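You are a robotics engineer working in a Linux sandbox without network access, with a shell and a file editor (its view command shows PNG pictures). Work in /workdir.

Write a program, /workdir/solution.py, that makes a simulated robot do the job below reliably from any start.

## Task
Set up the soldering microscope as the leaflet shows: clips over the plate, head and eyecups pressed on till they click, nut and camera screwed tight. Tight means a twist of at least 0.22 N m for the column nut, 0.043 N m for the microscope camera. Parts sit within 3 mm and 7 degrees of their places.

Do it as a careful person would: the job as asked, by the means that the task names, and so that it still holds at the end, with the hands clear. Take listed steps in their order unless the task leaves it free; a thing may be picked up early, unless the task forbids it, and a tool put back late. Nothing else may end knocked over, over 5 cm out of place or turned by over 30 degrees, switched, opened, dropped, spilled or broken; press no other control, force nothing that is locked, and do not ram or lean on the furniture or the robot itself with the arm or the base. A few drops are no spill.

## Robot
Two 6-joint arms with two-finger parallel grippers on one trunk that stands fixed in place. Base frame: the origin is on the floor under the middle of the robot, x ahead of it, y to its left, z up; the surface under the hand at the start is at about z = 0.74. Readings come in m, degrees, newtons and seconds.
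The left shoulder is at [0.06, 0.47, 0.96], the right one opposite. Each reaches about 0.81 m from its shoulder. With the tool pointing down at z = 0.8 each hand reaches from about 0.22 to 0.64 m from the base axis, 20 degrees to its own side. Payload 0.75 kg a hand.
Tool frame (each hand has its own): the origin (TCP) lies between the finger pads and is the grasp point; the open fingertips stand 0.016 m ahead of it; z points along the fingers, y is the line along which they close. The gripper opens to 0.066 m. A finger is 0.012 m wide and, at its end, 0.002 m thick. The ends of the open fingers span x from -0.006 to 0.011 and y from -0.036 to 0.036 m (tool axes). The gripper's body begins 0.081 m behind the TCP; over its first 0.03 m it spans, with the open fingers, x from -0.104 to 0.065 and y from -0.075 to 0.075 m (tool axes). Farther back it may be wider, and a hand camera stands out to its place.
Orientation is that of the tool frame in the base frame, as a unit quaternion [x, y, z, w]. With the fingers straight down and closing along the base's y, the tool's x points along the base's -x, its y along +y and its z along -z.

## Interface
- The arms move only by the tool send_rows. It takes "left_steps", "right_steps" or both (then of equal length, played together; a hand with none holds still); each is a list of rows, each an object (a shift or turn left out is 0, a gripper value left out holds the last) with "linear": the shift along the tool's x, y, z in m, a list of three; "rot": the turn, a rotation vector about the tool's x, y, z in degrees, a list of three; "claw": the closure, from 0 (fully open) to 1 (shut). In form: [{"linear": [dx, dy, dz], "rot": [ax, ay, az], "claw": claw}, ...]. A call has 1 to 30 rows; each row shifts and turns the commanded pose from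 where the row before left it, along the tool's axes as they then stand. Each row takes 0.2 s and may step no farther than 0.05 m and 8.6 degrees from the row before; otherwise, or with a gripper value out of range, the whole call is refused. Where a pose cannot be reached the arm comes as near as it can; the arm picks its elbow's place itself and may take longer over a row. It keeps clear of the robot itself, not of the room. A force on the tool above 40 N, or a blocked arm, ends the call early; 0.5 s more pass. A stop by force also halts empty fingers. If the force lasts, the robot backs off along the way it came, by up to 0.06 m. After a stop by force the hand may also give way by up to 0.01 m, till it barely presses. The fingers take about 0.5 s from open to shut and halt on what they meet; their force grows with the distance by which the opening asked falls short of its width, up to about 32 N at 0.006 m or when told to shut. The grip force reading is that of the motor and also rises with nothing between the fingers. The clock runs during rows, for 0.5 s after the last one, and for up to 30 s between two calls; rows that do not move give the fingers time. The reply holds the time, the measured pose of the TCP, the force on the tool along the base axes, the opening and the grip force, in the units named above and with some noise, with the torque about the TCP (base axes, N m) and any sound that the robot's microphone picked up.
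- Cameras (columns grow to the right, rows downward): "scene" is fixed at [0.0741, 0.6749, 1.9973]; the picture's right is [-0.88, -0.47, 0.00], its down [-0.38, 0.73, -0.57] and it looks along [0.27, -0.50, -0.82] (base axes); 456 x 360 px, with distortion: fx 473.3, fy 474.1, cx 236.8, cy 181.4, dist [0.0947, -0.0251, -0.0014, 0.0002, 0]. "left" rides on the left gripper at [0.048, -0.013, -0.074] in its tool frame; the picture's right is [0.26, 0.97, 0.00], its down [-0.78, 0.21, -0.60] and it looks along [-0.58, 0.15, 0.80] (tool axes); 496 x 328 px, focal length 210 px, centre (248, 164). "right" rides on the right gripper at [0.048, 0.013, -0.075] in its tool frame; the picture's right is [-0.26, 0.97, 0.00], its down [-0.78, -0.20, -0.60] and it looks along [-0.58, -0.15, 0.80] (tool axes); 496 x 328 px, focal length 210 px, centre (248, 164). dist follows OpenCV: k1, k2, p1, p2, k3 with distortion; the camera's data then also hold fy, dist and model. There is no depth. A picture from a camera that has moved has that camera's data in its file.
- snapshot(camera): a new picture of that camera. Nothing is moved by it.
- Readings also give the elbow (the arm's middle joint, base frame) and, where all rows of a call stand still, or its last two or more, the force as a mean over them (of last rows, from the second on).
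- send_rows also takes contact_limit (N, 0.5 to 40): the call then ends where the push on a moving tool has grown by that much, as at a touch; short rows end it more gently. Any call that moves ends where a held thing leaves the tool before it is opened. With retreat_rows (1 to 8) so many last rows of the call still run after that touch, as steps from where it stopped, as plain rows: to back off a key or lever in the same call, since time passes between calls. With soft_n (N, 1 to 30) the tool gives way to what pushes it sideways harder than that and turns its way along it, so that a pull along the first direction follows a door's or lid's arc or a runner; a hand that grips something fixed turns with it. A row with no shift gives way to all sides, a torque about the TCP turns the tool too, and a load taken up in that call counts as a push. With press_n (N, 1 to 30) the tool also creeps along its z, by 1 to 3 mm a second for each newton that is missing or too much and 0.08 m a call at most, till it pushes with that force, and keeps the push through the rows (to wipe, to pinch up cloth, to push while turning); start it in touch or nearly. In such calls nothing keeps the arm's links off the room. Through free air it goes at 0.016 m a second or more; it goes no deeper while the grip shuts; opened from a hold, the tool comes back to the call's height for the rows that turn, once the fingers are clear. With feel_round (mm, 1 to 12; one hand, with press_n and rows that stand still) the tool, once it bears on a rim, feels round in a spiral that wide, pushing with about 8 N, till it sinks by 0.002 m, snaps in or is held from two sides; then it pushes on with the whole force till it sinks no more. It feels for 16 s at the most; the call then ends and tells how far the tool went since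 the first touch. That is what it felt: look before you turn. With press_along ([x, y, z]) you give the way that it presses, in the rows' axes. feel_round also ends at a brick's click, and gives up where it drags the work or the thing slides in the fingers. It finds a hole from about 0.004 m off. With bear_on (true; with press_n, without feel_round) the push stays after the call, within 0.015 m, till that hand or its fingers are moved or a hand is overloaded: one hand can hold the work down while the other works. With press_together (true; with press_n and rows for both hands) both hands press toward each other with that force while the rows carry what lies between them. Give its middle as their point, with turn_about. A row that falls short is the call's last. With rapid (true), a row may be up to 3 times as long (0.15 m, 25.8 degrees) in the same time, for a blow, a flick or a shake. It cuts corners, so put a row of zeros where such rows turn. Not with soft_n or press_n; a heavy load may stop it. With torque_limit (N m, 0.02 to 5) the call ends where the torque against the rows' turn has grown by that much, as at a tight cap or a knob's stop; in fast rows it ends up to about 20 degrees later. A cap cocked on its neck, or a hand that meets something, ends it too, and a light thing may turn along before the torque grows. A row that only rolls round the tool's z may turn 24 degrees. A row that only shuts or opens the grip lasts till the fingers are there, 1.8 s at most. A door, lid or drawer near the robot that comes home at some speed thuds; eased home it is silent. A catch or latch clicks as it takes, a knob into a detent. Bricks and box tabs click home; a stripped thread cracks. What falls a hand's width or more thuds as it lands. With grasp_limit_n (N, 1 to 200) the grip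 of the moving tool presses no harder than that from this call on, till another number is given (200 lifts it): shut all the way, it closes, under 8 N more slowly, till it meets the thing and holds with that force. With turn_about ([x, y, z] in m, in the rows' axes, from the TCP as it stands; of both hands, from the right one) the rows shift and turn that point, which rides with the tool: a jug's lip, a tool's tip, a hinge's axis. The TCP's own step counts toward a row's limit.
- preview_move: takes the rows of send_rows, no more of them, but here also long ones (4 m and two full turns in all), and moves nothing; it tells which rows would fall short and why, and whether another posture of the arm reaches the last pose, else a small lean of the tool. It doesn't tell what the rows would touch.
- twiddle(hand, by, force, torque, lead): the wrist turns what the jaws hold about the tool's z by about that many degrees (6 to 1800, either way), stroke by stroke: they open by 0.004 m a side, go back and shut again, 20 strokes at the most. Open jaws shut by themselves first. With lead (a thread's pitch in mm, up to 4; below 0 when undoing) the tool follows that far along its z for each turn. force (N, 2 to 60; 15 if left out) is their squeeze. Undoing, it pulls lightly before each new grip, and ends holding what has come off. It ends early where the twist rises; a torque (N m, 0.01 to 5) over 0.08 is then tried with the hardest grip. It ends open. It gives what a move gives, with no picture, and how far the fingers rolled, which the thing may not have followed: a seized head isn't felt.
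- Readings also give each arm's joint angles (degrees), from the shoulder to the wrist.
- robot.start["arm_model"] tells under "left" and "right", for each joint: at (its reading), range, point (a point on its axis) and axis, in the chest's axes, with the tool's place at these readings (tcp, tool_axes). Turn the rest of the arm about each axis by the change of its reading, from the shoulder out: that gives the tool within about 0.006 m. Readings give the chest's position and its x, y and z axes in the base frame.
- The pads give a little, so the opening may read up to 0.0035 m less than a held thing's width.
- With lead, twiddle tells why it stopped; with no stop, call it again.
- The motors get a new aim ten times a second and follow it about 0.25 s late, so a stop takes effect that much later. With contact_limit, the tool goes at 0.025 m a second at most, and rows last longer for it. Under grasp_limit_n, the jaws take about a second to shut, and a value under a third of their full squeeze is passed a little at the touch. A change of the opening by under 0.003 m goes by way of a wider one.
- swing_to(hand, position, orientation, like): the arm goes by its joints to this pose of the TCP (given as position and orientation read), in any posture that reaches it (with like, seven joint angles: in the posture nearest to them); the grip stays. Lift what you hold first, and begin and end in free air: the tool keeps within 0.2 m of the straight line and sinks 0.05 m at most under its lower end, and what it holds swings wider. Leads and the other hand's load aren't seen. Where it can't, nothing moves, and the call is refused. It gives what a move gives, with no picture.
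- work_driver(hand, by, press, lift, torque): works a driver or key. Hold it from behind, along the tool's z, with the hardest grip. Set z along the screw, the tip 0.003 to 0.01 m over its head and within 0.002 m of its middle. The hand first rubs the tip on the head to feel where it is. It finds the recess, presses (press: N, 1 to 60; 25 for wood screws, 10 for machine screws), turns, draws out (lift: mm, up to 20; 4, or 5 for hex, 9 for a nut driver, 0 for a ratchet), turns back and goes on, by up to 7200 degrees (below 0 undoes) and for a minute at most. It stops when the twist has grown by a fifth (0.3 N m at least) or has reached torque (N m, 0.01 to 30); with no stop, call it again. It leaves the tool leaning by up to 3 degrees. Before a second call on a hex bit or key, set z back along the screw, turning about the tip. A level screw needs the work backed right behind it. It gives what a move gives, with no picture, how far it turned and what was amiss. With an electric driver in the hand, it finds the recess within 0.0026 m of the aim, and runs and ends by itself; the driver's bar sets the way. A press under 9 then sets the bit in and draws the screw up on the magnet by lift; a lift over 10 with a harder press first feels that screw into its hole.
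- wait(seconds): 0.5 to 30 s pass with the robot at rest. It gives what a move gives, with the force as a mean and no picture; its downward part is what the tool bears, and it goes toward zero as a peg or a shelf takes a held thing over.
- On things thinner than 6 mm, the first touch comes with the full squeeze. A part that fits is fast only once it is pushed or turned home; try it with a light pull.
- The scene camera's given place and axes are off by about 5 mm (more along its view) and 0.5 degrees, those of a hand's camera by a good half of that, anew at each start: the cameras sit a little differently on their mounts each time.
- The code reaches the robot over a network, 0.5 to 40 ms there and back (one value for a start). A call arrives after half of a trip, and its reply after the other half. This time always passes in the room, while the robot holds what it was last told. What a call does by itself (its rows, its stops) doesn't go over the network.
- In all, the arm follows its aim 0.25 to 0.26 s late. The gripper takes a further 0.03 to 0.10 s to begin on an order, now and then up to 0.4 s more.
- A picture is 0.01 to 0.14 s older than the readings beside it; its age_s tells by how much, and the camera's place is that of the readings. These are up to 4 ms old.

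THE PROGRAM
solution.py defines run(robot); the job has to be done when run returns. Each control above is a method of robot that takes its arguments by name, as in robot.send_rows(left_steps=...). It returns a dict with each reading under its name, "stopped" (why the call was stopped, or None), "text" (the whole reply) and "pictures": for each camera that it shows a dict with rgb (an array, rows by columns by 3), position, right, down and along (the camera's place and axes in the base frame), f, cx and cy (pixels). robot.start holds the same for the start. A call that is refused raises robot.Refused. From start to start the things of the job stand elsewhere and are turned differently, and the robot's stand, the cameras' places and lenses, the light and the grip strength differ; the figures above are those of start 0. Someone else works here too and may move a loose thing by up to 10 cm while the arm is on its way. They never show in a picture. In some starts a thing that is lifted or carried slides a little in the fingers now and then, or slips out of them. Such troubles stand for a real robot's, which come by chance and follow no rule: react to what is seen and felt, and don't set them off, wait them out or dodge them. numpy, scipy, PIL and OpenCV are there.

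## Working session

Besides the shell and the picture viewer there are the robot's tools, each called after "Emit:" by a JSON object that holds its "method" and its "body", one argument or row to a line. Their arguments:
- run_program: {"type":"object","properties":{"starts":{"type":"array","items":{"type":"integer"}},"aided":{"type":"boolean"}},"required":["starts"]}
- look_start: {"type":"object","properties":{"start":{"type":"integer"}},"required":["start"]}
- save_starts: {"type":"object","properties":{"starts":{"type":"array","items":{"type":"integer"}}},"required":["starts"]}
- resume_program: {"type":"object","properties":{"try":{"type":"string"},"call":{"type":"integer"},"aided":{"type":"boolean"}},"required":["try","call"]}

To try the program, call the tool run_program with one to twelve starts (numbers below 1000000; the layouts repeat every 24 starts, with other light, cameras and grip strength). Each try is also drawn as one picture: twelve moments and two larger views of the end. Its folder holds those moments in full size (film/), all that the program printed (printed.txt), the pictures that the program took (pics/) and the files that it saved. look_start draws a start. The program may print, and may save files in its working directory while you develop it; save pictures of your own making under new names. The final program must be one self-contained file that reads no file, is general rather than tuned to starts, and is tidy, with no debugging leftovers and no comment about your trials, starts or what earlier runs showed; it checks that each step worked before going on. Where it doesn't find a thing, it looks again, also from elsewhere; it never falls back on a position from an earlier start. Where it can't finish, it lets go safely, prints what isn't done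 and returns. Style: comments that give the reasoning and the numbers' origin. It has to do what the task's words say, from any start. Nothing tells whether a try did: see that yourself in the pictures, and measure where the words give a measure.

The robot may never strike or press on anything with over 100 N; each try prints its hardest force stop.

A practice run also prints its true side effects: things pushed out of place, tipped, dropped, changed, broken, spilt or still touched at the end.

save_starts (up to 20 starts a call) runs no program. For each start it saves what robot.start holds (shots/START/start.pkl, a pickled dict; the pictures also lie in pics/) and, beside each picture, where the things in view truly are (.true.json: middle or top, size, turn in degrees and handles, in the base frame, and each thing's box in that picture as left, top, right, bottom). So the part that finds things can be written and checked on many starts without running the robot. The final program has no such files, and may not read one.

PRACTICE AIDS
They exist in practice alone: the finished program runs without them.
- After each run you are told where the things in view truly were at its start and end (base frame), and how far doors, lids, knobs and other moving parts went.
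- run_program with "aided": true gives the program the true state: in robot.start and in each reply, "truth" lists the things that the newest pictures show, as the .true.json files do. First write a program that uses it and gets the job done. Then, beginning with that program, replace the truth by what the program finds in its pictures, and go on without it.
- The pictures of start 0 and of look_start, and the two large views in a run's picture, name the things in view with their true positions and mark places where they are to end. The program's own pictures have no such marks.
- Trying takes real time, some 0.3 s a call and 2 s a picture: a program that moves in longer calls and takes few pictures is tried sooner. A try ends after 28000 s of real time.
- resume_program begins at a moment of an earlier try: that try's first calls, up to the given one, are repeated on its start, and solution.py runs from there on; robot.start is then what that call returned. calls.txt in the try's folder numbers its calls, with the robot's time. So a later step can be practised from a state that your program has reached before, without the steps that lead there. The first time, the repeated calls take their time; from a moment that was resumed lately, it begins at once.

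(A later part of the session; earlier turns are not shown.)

```bash
cd /workdir && wc -l src/* && cat src/m_job*
```

```text
   110 src/a_geom.py
    89 src/b_kin.py
   166 src/c_mesh.py
    90 src/d_shapes.py
   136 src/da_kit.py
   282 src/e_vision.py
    72 src/f_scene.py
   397 src/g_arm.py
   192 src/h_survey.py
   292 src/i_find.py
   238 src/j_plan.py
   429 src/k_skills.py
   121 src/l_screw.py
   203 src/m_job.py
  2817 total


# ---------------------------------------------------------------- the job

class Missing(Trouble):
    """A search of the whole bench has not found a part."""


class Job:
    def __init__(self, robot):
        self.robot, self.rng, self.troubled = robot, np.random.default_rng(0), False
        self.scene = scene = Scene(np.round(robot.start["chest position"], 2))
        scene.arms = [Arm(robot, side, scene) for side in ("left", "right")]

    def survey(self):
        """Finds stand and parts; a part that is missed now is sought when its turn comes."""
        for last in (False, False, True):
            try:
                return find_parts(self.scene.kit, first_survey(self.robot, self.scene, self.rng), self.scene, self.rng, 4)
            except Trouble as trouble:
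                if last:
                    raise
                print(f"Looking again: {trouble}.")

    def found_in_seat(self, part):
        """A part that was lost at its seat may have stayed in it, or on its rim."""
        scene, last, results = self.scene, part.T, []
        turned = turn(EZ, heading((inv(part.seat) @ last)[:, 0]))
        tried = [last] + [part.seat @ shift(z=height) @ turned for height in (0, part.short or 6 * MM, min(part.entry, 25 * MM))]
        scene.parts.append(part)
        views = tour(scene, plan_survey(scene.arms, scene, apply(tried[1], part.skin[::16]), [], 3, (0.16, 0.24), self.rng))
        for part.T in tried:
            doubt = information(part.T, 2, (5, 5, 10), part.T[:3, :3] @ part.shape.middle)
            results.append((fit(views, scene.things, {part: doubt}, (), (7, 4, 2, 2))[part][0], part.T))
        share, part.T = max(results, key=lambda result: result[0])
        if share < 0.45:
            scene.parts.remove(part)
            part.T = last
        return part in scene.parts

    def seek(self, part):
        """Looks for a part round the place where it was last seen, then over the whole bench."""
        scene, spots = self.scene, bench_spots(self.scene)
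        near = spots[np.linalg.norm((spots - part.middle)[:, :2], axis=1) < 0.14]
        for arm in scene.arms:
            if arm.opening < arm.WIDEST - 3 * MM:
                arm.grip(arm.WIDEST)
        aside, up, _, _ = part.offset()
        if aside < 25 * MM and -10 * MM < up < part.entry + 40 * MM and self.found_in_seat(part):
            return
        for places, count, rounds in ((near, 5, 2), (spots, 16, 4)):
            if len(places):
                views = tour(scene, plan_survey(scene.arms, scene, places, [], count, (0.2, 0.32), self.rng))
                if find_parts([part], views, scene, self.rng, rounds):
                    return
        raise Missing(f"the {part.name} is nowhere to be seen")

    def look_into(self, spot):
        """Finds out which of the parts that lay within 10 cm of a spot has come there."""
        scene = self.scene
        scene.looked_into.append(spot)
        near = [part for part in scene.parts if not part.mounted and np.linalg.norm((part.middle - spot)[:2]) < 0.13 + part.shape.radius]
        places = np.vstack([spot + grid((-.03, .03), (-.03, .03), [.02]), *[part.middle for part in near]])
        views = tour(scene, plan_survey(scene.arms, scene, places, [], 6, (0.2, 0.32), self.rng))
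        find_parts(near + [part for part in scene.kit if part not in scene.parts], views, scene, self.rng, 3)

    def put(self, arm, site, final):
        """Takes the held part to its seat or to a rest, lets go and checks where it stays."""
        part, placing = arm.held, Placing(arm, site, final)
        for other in self.scene.parts:          # handling one clip may swing the other
            other.done &= not other.shape is part.shape is CLIP
        placing.approach()
        if final and part.catch:
            placing.click()
        else:
            if site.exact:
                placing.enter()
            placing.lower()
        withdraw(arm)
        if not final:
            locate(arm, part)
        elif is_seated(arm, part):
            part.done = not part.tight and part.shape not in POINTERS
        else:
            raise Trouble(f"the {part.name} is not in its place")

    def step(self, part, plan, shunned):
        """Does the next thing that a part needs, whatever state it is in. Returns whether the plan asks for no more."""
        scene = self.scene
        arm = next((arm for arm in scene.arms if arm.held is not None), None)
        if part.clicked:
            scene.parts = [other for other in scene.parts if other is not part] + [part]
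            part.settle()
            part.done = True
        elif arm is not None:
            # After a mishap the same hold gets one more try; then the part is set down and looked at afresh.
            held, arm.retried = arm.held, arm.retried + 1
            if held is part and arm.retried == 1 and arm.bound_for_seat:
                self.put(arm, seat_of(scene, part), True)
            else:
                self.put(arm, release_site(scene, arm, self.rng), False)
                forget(scene, held)
        elif scene.unexplained:
            self.look_into(scene.unexplained.pop())
        elif part.mounted and part.tight:
            screw_home(scene, part)
        elif part.mounted:
            part.done = points_right(min(scene.arms, key=lambda arm: arm.parked), part, self.rng)
        elif part not in scene.parts:
            self.seek(part)
        else:
            move = plan(scene, part, self.rng, shunned)
            if move is None:
                return True
            shunned.append((move.arm, move.grasp))
            move.part.T, move.arm.bound_for_seat = move.part.T @ move.taken, move.final
            take(scene.use(move.arm), move.part, move.grasp)
            self.put(move.arm, move.target, move.final)
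            shunned.clear()
        return part.done

    def recover(self):
        """Brings both hands into free air, and finds out whether they still hold what they did."""
        scene = self.scene
        for arm in sorted(scene.arms, key=lambda arm: arm.opening < 35 * MM):
            if arm.held is not None and not arm.held.clicked:
                arm.call(self.robot.wait, seconds=1)
                try:
                    check_hold(arm, {}, 2)
                    lift_clear(arm)
                except Lost:
                    arm.grip(arm.WIDEST / 2)
            elif arm.engaged is not None:
                withdraw(arm)

    def look_again(self, part):
        """After repeated mishaps nothing is taken for granted: the stand may have slid, and a loose part is sought anew."""
        scene, stand = self.scene, self.scene.stand
        if any(arm.held is not None for arm in scene.arms):
            return
        views = tour(scene, plan_survey(scene.arms, scene, apply(stand.T, grid((-.09, .09), (-.07, .07), [.02])), [], 4,
                                        (0.26, 0.33), self.rng))
        for view in views:
            view.arm.expect(view)
        marks, results, before = scene.marks + [other for other in scene.parts if other.mounted], [], stand.T
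        for reaches in ((5, 3, 2), (28, 16, 8, 4, 2)):
            stand.T = before
            found = fit(views, scene.things, {stand: information(before, (15, 15, 0.01), (0.01, 0.01, 8))}, marks, reaches)
            results.append((found[stand][0], stand.T))
        stand.T = max(results, key=lambda result: result[0])[1]
        if part in scene.parts and not part.mounted:
            forget(scene, part)

    def pursue(self, part, plan, steps):
        """Works on a part for so many steps at most. Each mishap is followed by a fresh start from what is seen."""
        shunned, mishaps = [], 0
        while steps > 0:
            steps -= 1
            try:
                if self.troubled:
                    self.recover()
                    if mishaps and mishaps % 3 == 0:
                        self.look_again(part)
                self.troubled = False
                if self.step(part, plan, shunned):
                    return
            except Trouble as trouble:
                self.troubled, mishaps = True, mishaps + 1
                steps -= 6 * isinstance(trouble, Missing)           # such a search takes as long as seven other steps
                print(f"Trying again: {trouble}.")

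    def assemble(self):
        for part in self.scene.parts[:]:
            self.pursue(part, fetching, 6)
        for _ in range(len(self.scene.kit) + 8):            # a clip's turn may come more than once
            for part in [part for part in self.scene.kit if not part.done][:1]:
                self.pursue(part, next_move, 30)
                if not part.done:
                    raise Trouble(f"the {part.name} cannot be brought to its place")

    def leave(self):
        """Lets go of everything where it can stay, and takes the hands clear."""
        for _ in range(4):
            try:
                self.recover()
                for arm in self.scene.arms:
                    if arm.held is not None:
                        self.put(arm, release_site(self.scene, arm, self.rng), False)
                return self.scene.use(None)
            except Trouble as trouble:
                print(f"While leaving: {trouble}.")


def run(robot):
    job = Job(robot)
    try:
        job.survey()
        job.assemble()
    except Trouble as trouble:
        print(f"Giving up: {trouble}.")
    job.leave()
    left = [part.name for part in job.scene.kit if not part.done]
    print("Not done: " + ", ".join(left) + "." if left else "The microscope is set up.")
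```

```bash
cd /workdir && cat src/k_sk*
```

```text
# ---------------------------------------------------------------- taking a part up

class Lost(Trouble):
    """A part is not where it was believed to be."""


def measure_hold(arm, view, slid):
    """Fits the held part to a picture; `slid` scales how far it may have moved in the fingers. Unless that fit convinces,
    others begin farther off; the less likely their pose, the more of the part's edges they must find."""
    part, in_hand = arm.held, Thing(arm.held.shape, inv(arm.cal.mount) @ arm.hold)
    before, pinch = in_hand.T, inv(arm.cal.mount) @ pose(None, apply(arm.hold, arm.grasp.pinch))
    things, units = [thing for thing in arm.scene.things if thing is not part], np.repeat([MM, DEG], 3)
    # The pads fix it across them, and it turns most easily about the line between them.
    doubt = np.array([slid, 0.4, slid, 0.5 + 0.7 * slid, 2.5 * slid, 0.5 + 0.7 * slid])
    if part.shape is CLIP and abs(unit(in_hand.middle) @ before[:3, 2]) < 0.3:
        in_hand.shape = POINTERS[CLIP][0]       # edge on, the leaf blurs into a line too thick for it
    view.near.append(in_hand)

    def judged(T, reaches):
        in_hand.T = T
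        prior = information(pinch, doubt[:3], doubt[3:], T[:3, :3] @ arm.grasp.pinch)
        share, count = fit([view], things, {in_hand: prior}, (), reaches)[in_hand]
        off = difference(inv(pinch) @ in_hand.T @ inv(before) @ pinch, np.eye(4)) / (doubt * units)
        return (share - 0.3) * count / (count + 30) - 0.04 * np.log1p(off @ off), (share, count), in_hand.T

    results = [judged(before, (4, 2, 2))]
    for pitch in (0, -10, 10, -22, 22) if results[0][1][0] < 0.75 else ():
        in_hand.T = pinch @ turn(EY, pitch) @ inv(pinch) @ before
        outline, steps = Outline(view, things, [in_hand], most=100), arm.rng.normal(size=(300, 6)) * [2, 0.5, 2, 2.5, 4, 2.5] * units
        motions = pinch @ poses(Rotation.from_rotvec(steps[:, 3:]).as_matrix(), steps[:, :3]) @ inv(pinch)
        if len(outline.uv) >= 10:
            results.append(judged(motions[edge_scores(view, outline, motions).argmax()] @ in_hand.T, (3, 2)))
    _, found, in_hand.T = max(results, key=lambda result: result[0])
    in_hand.shape, arm.hold = part.shape, arm.cal.mount @ in_hand.T
    return found


def observe(arm, loose, earlier=(), slid=1.0, reaches=(5, 3, 2)):
    """Takes a picture and fits the held part, the camera and the loose things to it.
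    Returns the view and the share of edges found of each thing."""
    scene, view, part = arm.scene, arm.look(), arm.held
    info, view.info = view.info / 2, None
    found = {} if part is None else {part: measure_hold(arm, view, slid)}
    # Work shifts the stand on the board and swings the focus arm on its column, each with all that it bears.
    bases = {scene.stand: information(scene.stand.T, (0.3, 0.3, 0.01), (0.01, 0.01, 0.15))}
    bases.update({thing: information(thing.T, 0.05, (0.03, 0.03, 0.3)) for thing in scene.parts if thing.shape is ARM and thing.mounted})
    view.info, marks = info, scene.marks + [thing for thing in scene.parts if thing.mounted]
    found.update(fit([*earlier, view], [thing for thing in scene.things if thing is not part], {**bases, **loose}, marks, reaches))
    arm.local = view.T @ inv(arm.cal.tool(view.q) @ arm.cal.mount)
    if part is not None:
        part.T = arm.tool() @ arm.hold
    return view, found


def check_ground(scene, view, part):
    """Others move things here. A patch near the work that no known part explains ends the step, unless it was
    looked into before. Shadows make dark patches of up to 4 cm2, and glare white ones of up to 20."""
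    votes, depth = evidence(view, scene)
    for colour, least in enumerate([22e-4] + [6e-4] * 6):
        rows, columns = np.nonzero(cv2.morphologyEx(np.uint8((votes[..., colour] > 0.5) & (depth > 0)), cv2.MORPH_OPEN, np.ones((9, 9))))
        points = apply(view.T, view.rays(np.c_[columns, rows]) * depth[rows, columns, None])
        near = np.linalg.norm((points - part.middle)[:, :2], axis=1) < 0.11
        for spot in scene.looked_into + scene.unexplained:
            near &= np.linalg.norm(points - spot, axis=1) > 0.06
        if ((depth[rows, columns][near] / view.f) ** 2).sum() > least:
            scene.unexplained.append(points[near].mean(0))
            raise Trouble(f"something has been put beside the {part.name}")


def forget(scene, part):
    scene.parts.remove(part)
    part.fasten(None)


def lose(scene, part, how):
    forget(scene, part)
    return Lost(f"the {part.name} {how}")


def sight(arm, part, shift_mm, turn_deg, reaches, earlier=()):
    """Fits a part that may be off by so much: along its lie, across it and upright. Returns the view and the share of its edges found."""
    doubt = information(turn(EZ, heading(part.T[:3, 2])), shift_mm, turn_deg, part.T[:3, :3] @ part.shape.middle)
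    view, found = observe(arm, {part: doubt}, earlier, reaches=reaches)
    return view, found[part][0]


def likely_poses(part, scene):
    """Where a loose part may be and how far off, the likeliest first. Looks from one side tell little of height and tilt,
    least of all for a clip, whose end mirrors the table; so what lies about flat is first taken to lie quite flat."""
    near, flat, clip = (7, 4, 2, 2), levelled(part, scene), part.shape is CLIP
    options = [(part.T, 2, (5, 1.5, 5) if clip else 5, near), (part.T, 6, 12, (16, 10, 5, 3, 2))]
    off = difference(flat @ pose(None, part.shape.middle), part.T @ pose(None, part.shape.middle))
    if abs(off[2]) < 4 * MM and np.linalg.norm(off[3:]) < (20 if clip else 6) * DEG and not np.ptp(scene.ground(apply(flat, part.skin))):
        rolls = abs(flat[2, 2]) < 0.5 and not clip
        options.insert(0, (flat, (2.5, 2.5, 0.4), (5 if rolls else 0.7, 0.7, 5), near))
    return options


def locate(arm, part, earlier=()):
    """Refines a part's pose from near by, or finds that it has gone. A mounted one can only turn and rise."""
    if part.mounted:
        part.settle(part.offset()[1])
        view, share = sight(arm, part, 1, (1, 1, 12), (10, 6, 3, 2))
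        if share < 0.3:
            raise Trouble(f"the {part.name} does not show where it should")
        return view
    before, results = part.T, []
    for part.T, *doubt in likely_poses(part, arm.scene):
        view, share = sight(arm, part, *doubt, earlier)
        results.append((share - 0.04 * len(results), part.T, arm.local, view))
        if share > 0.58:
            break
    share, part.T, arm.local, view = max(results, key=lambda result: result[0])
    if share < 0.42:
        part.T = before
        raise lose(arm.scene, part, "is not where it was")
    if part.shape is ZOOM:
        repoint(part, pointer_votes(part, [*earlier, view], arm.scene), 0.15)
    return view


def repoint(part, votes, lead):
    """Turns a part to where its leaf or key shows clearly, and by some lead better than about where it was thought."""
    if votes.max() > max(0.28, votes[[-1, 0, 1]].max() + lead):
        part.T = part.T @ turn(EZ, 2 * votes.argmax())


def points_right(arm, part, rng):
    """Measures the direction of a seated part's leaf or key, which shows well only from above. Nothing holds
    a clip to its direction, and its leaf must show; a key may be hidden, and beside its slot it is 20 degrees off at least."""
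    scene, spot = arm.scene, apply(part.T, POINTERS[part.shape][1].middle)
    q = outlooks(arm, np.tile(spot, (1500, 1)), rng.uniform(0.11, 0.17, 1500), rng)
    q = q[arm.gaps(q, arm.opening) > 18 * MM]
    rays = unit((arm.cal.tool(q) @ arm.cal.mount)[:, :3, 3] - spot)
    in_view = scene.clearance(spot + rays[:, None] * np.arange(12, 100, 8)[:, None] * MM, 0) > 2 * MM
    merit, votes = in_view + rays[:, 2] - 0.1 * np.abs(q - arm.q).max(1), np.zeros(180)
    for _ in range(min(4, len(q))):
        best = merit.argmax()
        merit -= (rays @ rays[best]) ** 30
        try:
            arm.travel(q[best])
        except NoWay:
            continue
        votes += pointer_votes(part, [observe(arm, {})[0]], scene)
        if votes.max() > 0.4:
            break
    repoint(part, votes, -1)
    if abs(part.offset()[3]) > (3.5 if part.shape is CLIP else 12) or part.shape is CLIP and votes.max() < 0.28 and votes[0] < 0:
        part.fasten(None)
    else:
        part.settle()
    return part.mounted


def is_seated(arm, part):
    """Whether a part that was let go sits in its place. One picture tells little of depth and tilt, so a
    free fit that strays still counts if the part fits the picture about as well in its seat, or has clicked."""
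    height = part.short if part.tight else 0
    freely = sight(arm, part, 2, 4, (7, 4, 2, 2))[1]
    seen, (aside, up, tilt, _) = part.T, part.offset()
    part.settle(height)
    if not (freely > 0.45 and aside < 2.5 * MM and abs(up - height) < 2.5 * MM and tilt < 5):
        if sight(arm, part, 0.8, (1, 1, 3), (4, 2, 2))[1] < max(freely - 0.2, 0.4) and not part.clicked:
            part.fasten(None)
            part.T = seen
            locate(arm, part)
            return False
        part.settle(height)
    return True


def widest_opening(arm, part, tools):
    """How far the fingers can be open at these poses without coming much nearer to the part's neighbours, and the gap then left."""
    q, openings = arm.angles(np.array(tools)), np.minimum(arm.grasp.span + np.array([60, 24, 16, 12, 9]) * MM, arm.WIDEST)
    if np.isnan(q).any():
        raise NoWay(f"the {arm.side} arm does not reach the {part.name}")
    gaps = np.array([arm.gaps(q, opening, skip=[part], tips=2 * MM).min() for opening in openings])
    return openings[np.argmax(gaps >= min(gaps.max() - 0.5 * MM, 8 * MM))], gaps.max()


def close_in(arm, part, aim, opening=None):
    """Brings the open fingers round a part, to the pose that `aim` gives for where it is seen."""
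    def tool(back):
        tips = apply(aim(), hand_balls(arm.grasp.span)[:, :3])
        low = (tips[:, 2] - arm.scene.ground(tips)).min()
        return moved(aim(), max(1 * MM - low, 0) * EZ) @ at(z=-back)

    def look(*earlier):
        planned = apply(part.T, part.skin)
        view = locate(arm, part, earlier)
        if np.linalg.norm(apply(part.T, part.skin) - planned, axis=1).max() > 9 * MM and not (earlier and part.mounted):
            raise Trouble(f"the {part.name} lies otherwise than it seemed to")
        return view

    wide = opening or widest_opening(arm, part, [tool(45), tool(20)])[0]
    if wide < arm.opening - 3 * MM:
        arm.grip(wide)
    arm.travel(tool(45))
    if wide > arm.opening + 3 * MM:
        arm.grip(wide)
    first = look()
    if not part.mounted:
        check_ground(arm.scene, first, part)
    arm.engaged = part
    arm.line(tool(20), 8 * MM)
    look(first)
    if not opening:
        opening, gap = widest_opening(arm, part, [tool(10), aim()])
        if gap < 0.5 * MM:
            raise Trouble(f"there is no room for the fingers beside the {part.name}")
        opening = min(opening, arm.grasp.span + 24 * MM)
    if opening < arm.opening - 3 * MM:
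        arm.grip(opening)
    if arm.reach(tool(8), 5 * MM) > 5 * MM:
        raise Trouble(f"something bars the way to the {part.name}")
    miss = arm.reach(tool(0), 3 * MM)
    above = arm.tool()[2, 3] - tool(0)[2, 3]
    if miss > 2 * MM and 0 < above < 2 * MM:            # a fingertip drags on the ground: once more, a little higher
        arm.line(moved(arm.tool(), 3 * MM * EZ), 3 * MM, free=False)
        miss = arm.reach(moved(tool(0), (above + 0.7 * MM) * EZ), 3 * MM)
    if miss > 3.5 * MM:
        raise Trouble(f"the fingers do not get round the {part.name}")


def withdraw(arm):
    """Opens the fingers and backs them away from a part."""
    part, here = arm.engaged, arm.tool()
    opening = min(widest_opening(arm, part, [here])[0], arm.grasp.span + 16 * MM)
    arm.held = None
    if arm.opening < opening - 2 * MM:
        arm.grip(opening)
    arm.slack.forget(1)
    arm.engaged = None
    if abs((inv(here) @ arm.tool())[1, 3]) > (opening - arm.grasp.span) / 2 - 1.5 * MM:
        arm.retreat(here @ at(z=-1), 2 * MM, free=False)    # the freed hand has sprung aside, and a finger would drag the part
    arm.retreat(here @ at(z=-12), 4 * MM, free=False)
    arm.retreat(here @ at(z=-40), 12 * MM)


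def take(arm, part, grasp):
    """Grasps a part and lifts it clear."""
    arm.grasp = grasp
    close_in(arm, part, lambda: part.T @ grasp.T)
    # Closing centres the part between the pads and squares it to them; along them it stays as it was.
    seen = difference(inv(arm.tool()) @ part.T @ pose(None, grasp.pinch), inv(grasp.T) @ pose(None, grasp.pinch))
    hold = twist(inv(grasp.T) @ pose(None, grasp.pinch), seen * [1, 0, 1, 0, 1, 0]) @ pose(None, -grasp.pinch)
    arm.grip(0)
    if not grasp.least < arm.opening < grasp.width + 2.5 * MM:
        raise Trouble(f"the fingers missed the {part.name}")
    if arm.opening < part.width + MM:
        hold = hold @ turn(EZ, grasp.swing)
    arm.held, arm.hold, arm.source, arm.retried = part, hold, part.T, 0
    arm.slack.forget(1)
    lift_clear(arm)
    check_hold(arm, {}, 1.5)


def lift_clear(arm):
    """Draws the held part out of its seat, or up from the bench and from what holds it there."""
    part = arm.held
    aside, up, tilt, _ = part.offset()
    if aside < 8 * MM and tilt < 20 and -5 * MM < up < part.entry + 10 * MM:
        arm.retreat(moved(arm.tool(), (part.entry + 20 * MM - up) * part.seat[:3, 2]), 5 * MM, free=False)
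    elif apply(part.T, part.skin)[:, 2].min() < TABLE_Z + 35 * MM:
        arm.hoist(30 * MM)


def check_hold(arm, loose, slid):
    """Makes sure that the part is still in the fingers, and measures how. Returns the view."""
    part = arm.held
    if arm.opening <= max(arm.grasp.least - 2 * MM, min(arm.grasp.least, MM)):
        arm.held = arm.engaged = None
        raise lose(arm.scene, part, "slipped out of the fingers")
    return observe(arm, loose, slid=slid, reaches=(6, 3, 2))[0]


# ---------------------------------------------------------------- putting it in its place

class Placing:
    """A held part on its way into a seat or onto a rest. Heights are measured from there along the way in."""

    def __init__(self, arm, site, final):
        self.arm, self.part, self.site, self.final = arm, arm.held, site, final
        self.parent = self.part.parent if final else arm.scene.stand
        self.entry, self.short = site.entry, self.part.short * final
        costs = site.rate(arm, site.T @ site.variants @ inv(arm.hold), arm.grasp.span)
        if costs.min() == np.inf:
            raise NoWay(f"as it is held, the {self.part.name} cannot be put there")
        self.on_parent = inv(self.parent.T) @ site.T @ site.variants[costs.argmin()]
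        self.way_on_parent = self.parent.T[:3, :3].T @ site.way

    @property
    def goal(self):
        return self.parent.T @ self.on_parent

    @property
    def way(self):
        return self.parent.T[:3, :3] @ self.way_on_parent

    @property
    def height(self):
        return (self.part.T[:3, 3] - self.goal[:3, 3]) @ self.way

    def tool(self, height, aside=(0, 0), spin=0):
        return moved(self.goal @ shift(*aside) @ turn(EZ, spin), height * self.way) @ inv(self.arm.hold)

    def look(self, slid):
        """Higher up, the play of the seats below adds up; the part that takes this one is fitted within that play."""
        parent, loose = self.parent, {}
        if parent.shape not in (STAND, ARM):
            parent.settle()
            loose = {parent: information(parent.T, (0.7, 0.7, 0.4), (0.4, 0.4, 1), parent.T[:3, :3] @ parent.shape.middle)}
        return check_hold(self.arm, loose, slid)

    def approach(self):
        self.arm.travel(self.tool(self.entry + 22 * MM))
        view = self.look(1.5)
        if not self.final:
            check_ground(self.arm.scene, view, self.part)
        self.arm.line(self.tool(self.entry + 9 * MM), 5 * MM)
        self.look(0.5)

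    def touch(self):
        self.arm.line(self.tool(self.entry + 3.5 * MM), 2.5 * MM)
        self.arm.line(self.tool(self.entry - 5.5 * MM), 2 * MM, free=False)

    def enter(self):
        """Lowers the part past the seat's mouth. On the rim it is stirred; if that fails, it is lifted and aimed anew."""
        arm, inside = self.arm, max(self.entry - 2.8 * MM, self.short + 1.0 * MM)
        for attempt in range(5):
            self.touch()
            if self.height > inside:
                self.stir(3 + attempt / 2, (2 + attempt / 2) * MM)
            if self.height < inside:
                return
            arm.line(self.tool(self.entry + 9 * MM), 4 * MM, free=False)
            self.look(1)
        raise Trouble(f"the {self.part.name} does not go in")

    def find_slot(self):
        """A key that the fingers hide may be some degrees off. It meets its slot's rim 5.6 mm up
        and has 3 degrees of play, so it is tapped there in smaller steps, farther and farther to both sides."""
        for spin in sorted(np.arange(-9, 10) * 2.2, key=abs):
            for height in (9.5 * MM, 0.5 * MM):
                self.arm.line(self.tool(height, spin=spin), 3 * MM, free=False)
            if self.height < 3.5 * MM:
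                self.arm.hold = self.arm.hold @ turn(EZ, -spin)
                return
        raise Trouble(f"the key of the {self.part.name} does not find its slot")

    def lower(self):
        """Slides the part down until it stops. At a rest the fingertips may meet the ground a few mm before the part does.
        One that was pressed beside its seat has swung aside in the fingers."""
        arm, near_enough = self.arm, np.clip(self.entry / 5, 2 * MM, 4 * MM) if self.final else 5 * MM
        if self.height > self.short + 14 * MM:
            arm.line(self.tool(self.short + 9 * MM), 8 * MM, free=False)
        if self.final and self.part.shape is ZOOM:
            self.look(0.7)
            self.find_slot()
        arm.line(self.tool(self.short - 3 * MM), 3 * MM, free=False)
        for attempt in range(4):
            self.look(1)
            if self.site.exact and angle_between(self.part.T[:3, 2], self.goal[:3, 2]) > 13:
                break
            if self.height < self.short + near_enough:
                return
            self.stir(3 + attempt, (1 + attempt) * MM, 0 if self.part.round else 3 + attempt)
            arm.line(self.tool(max(self.height - 9 * MM, self.short - 3 * MM)), 3 * MM, free=False)
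        raise Trouble(f"the {self.part.name} sticks")

    def stir(self, newtons, radius, spin=0.0, turns=2):
        """Presses while the hand circles about the aim and twists to and fro; the soft arm lets the seat guide the part."""
        u = np.arange(1, 7 * turns + 2) / (7 * turns + 1)
        swell, angle = np.minimum(1, 2.5 * np.sin(np.pi * u)), 2 * np.pi * turns * u
        path = self.arm.angles(np.array([self.tool(self.height, k * radius * np.array([np.cos(a), np.sin(a)]), k * spin * np.sin(1.5 * a))
                                         for k, a in zip(swell, angle)]))
        if np.isnan(path).any():
            raise NoWay(f"the {self.arm.side} arm does not reach that far")
        self.arm.play(path, push=self.arm.torque(path, -newtons * self.way, np.zeros(3)), free=False)

    def press(self):
        """Presses harder and harder until the catch is heard. The force's line meets that between the pads,
        or the part would swing about it; and each step takes back what the soft wrist has strayed, or it would tip the part."""
        arm, start, strayed = self.arm, self.arm.tool(), 0
        across = unit(np.cross(start[:3, 1], self.part.T[:3, :3] @ arm.grasp.pinch))
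        way = self.way - (self.way @ across) * across
        for newtons in (5, 9, 13, 16, 19, 21, 23, 24):
            astray = arm.q - arm.angles(moved(start, (arm.tool() - start)[:3, 3] @ self.way * self.way))
            if self.part.clicked or newtons > self.part.catch or not np.linalg.norm(arm.chain.jacobian(arm.q)[:3] @ astray) < 8 * MM:
                return
            strayed, path = strayed + astray, np.tile(arm.q, (6, 1))
            arm.play(path, arm.torque(path, -newtons * way, np.zeros(3)) - STIFFNESS * (strayed + astray), free=False)

    def square(self):
        """Turns the part to its direction. It may roll between the pads, so each go is followed by a look."""
        for _ in range(4):
            if abs(self.part.offset()[3]) > 1.8:
                self.stir(1, 0, turns=1)
                self.look(3)

    def click(self):
        """Sets the part on its catch and presses it home. From the rim it would slide off, so there it is stirred or aimed anew."""
        arm, part = self.arm, self.part

        def on_rim():                           # a picture may err by a mm, so the test gets milder
            return not part.clicked and self.height > self.entry - (1.3 - 0.3 * attempt) * MM

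        for attempt in range(5):
            self.touch()
            self.look(0.7)
            for _ in range(2):
                if on_rim():
                    self.stir(2, (2 + attempt / 2) * MM)
                    self.look(2)
            if not on_rim():
                self.square()
                if not part.clicked:
                    self.stir(2, 0, turns=1)
                self.press()
                self.stir(1, 0, turns=1)
                self.look(2)
                aside, up, tilt, _ = part.offset()
                if part.clicked or aside < 3 * MM and -3 * MM < up < 0.5 * MM and tilt < 5 and attempt:
                    return self.square()
            arm.line(self.tool(self.entry + 9 * MM), 4 * MM, free=False)
            self.look(1.5)
        raise Trouble(f"the {part.name} does not click")
```

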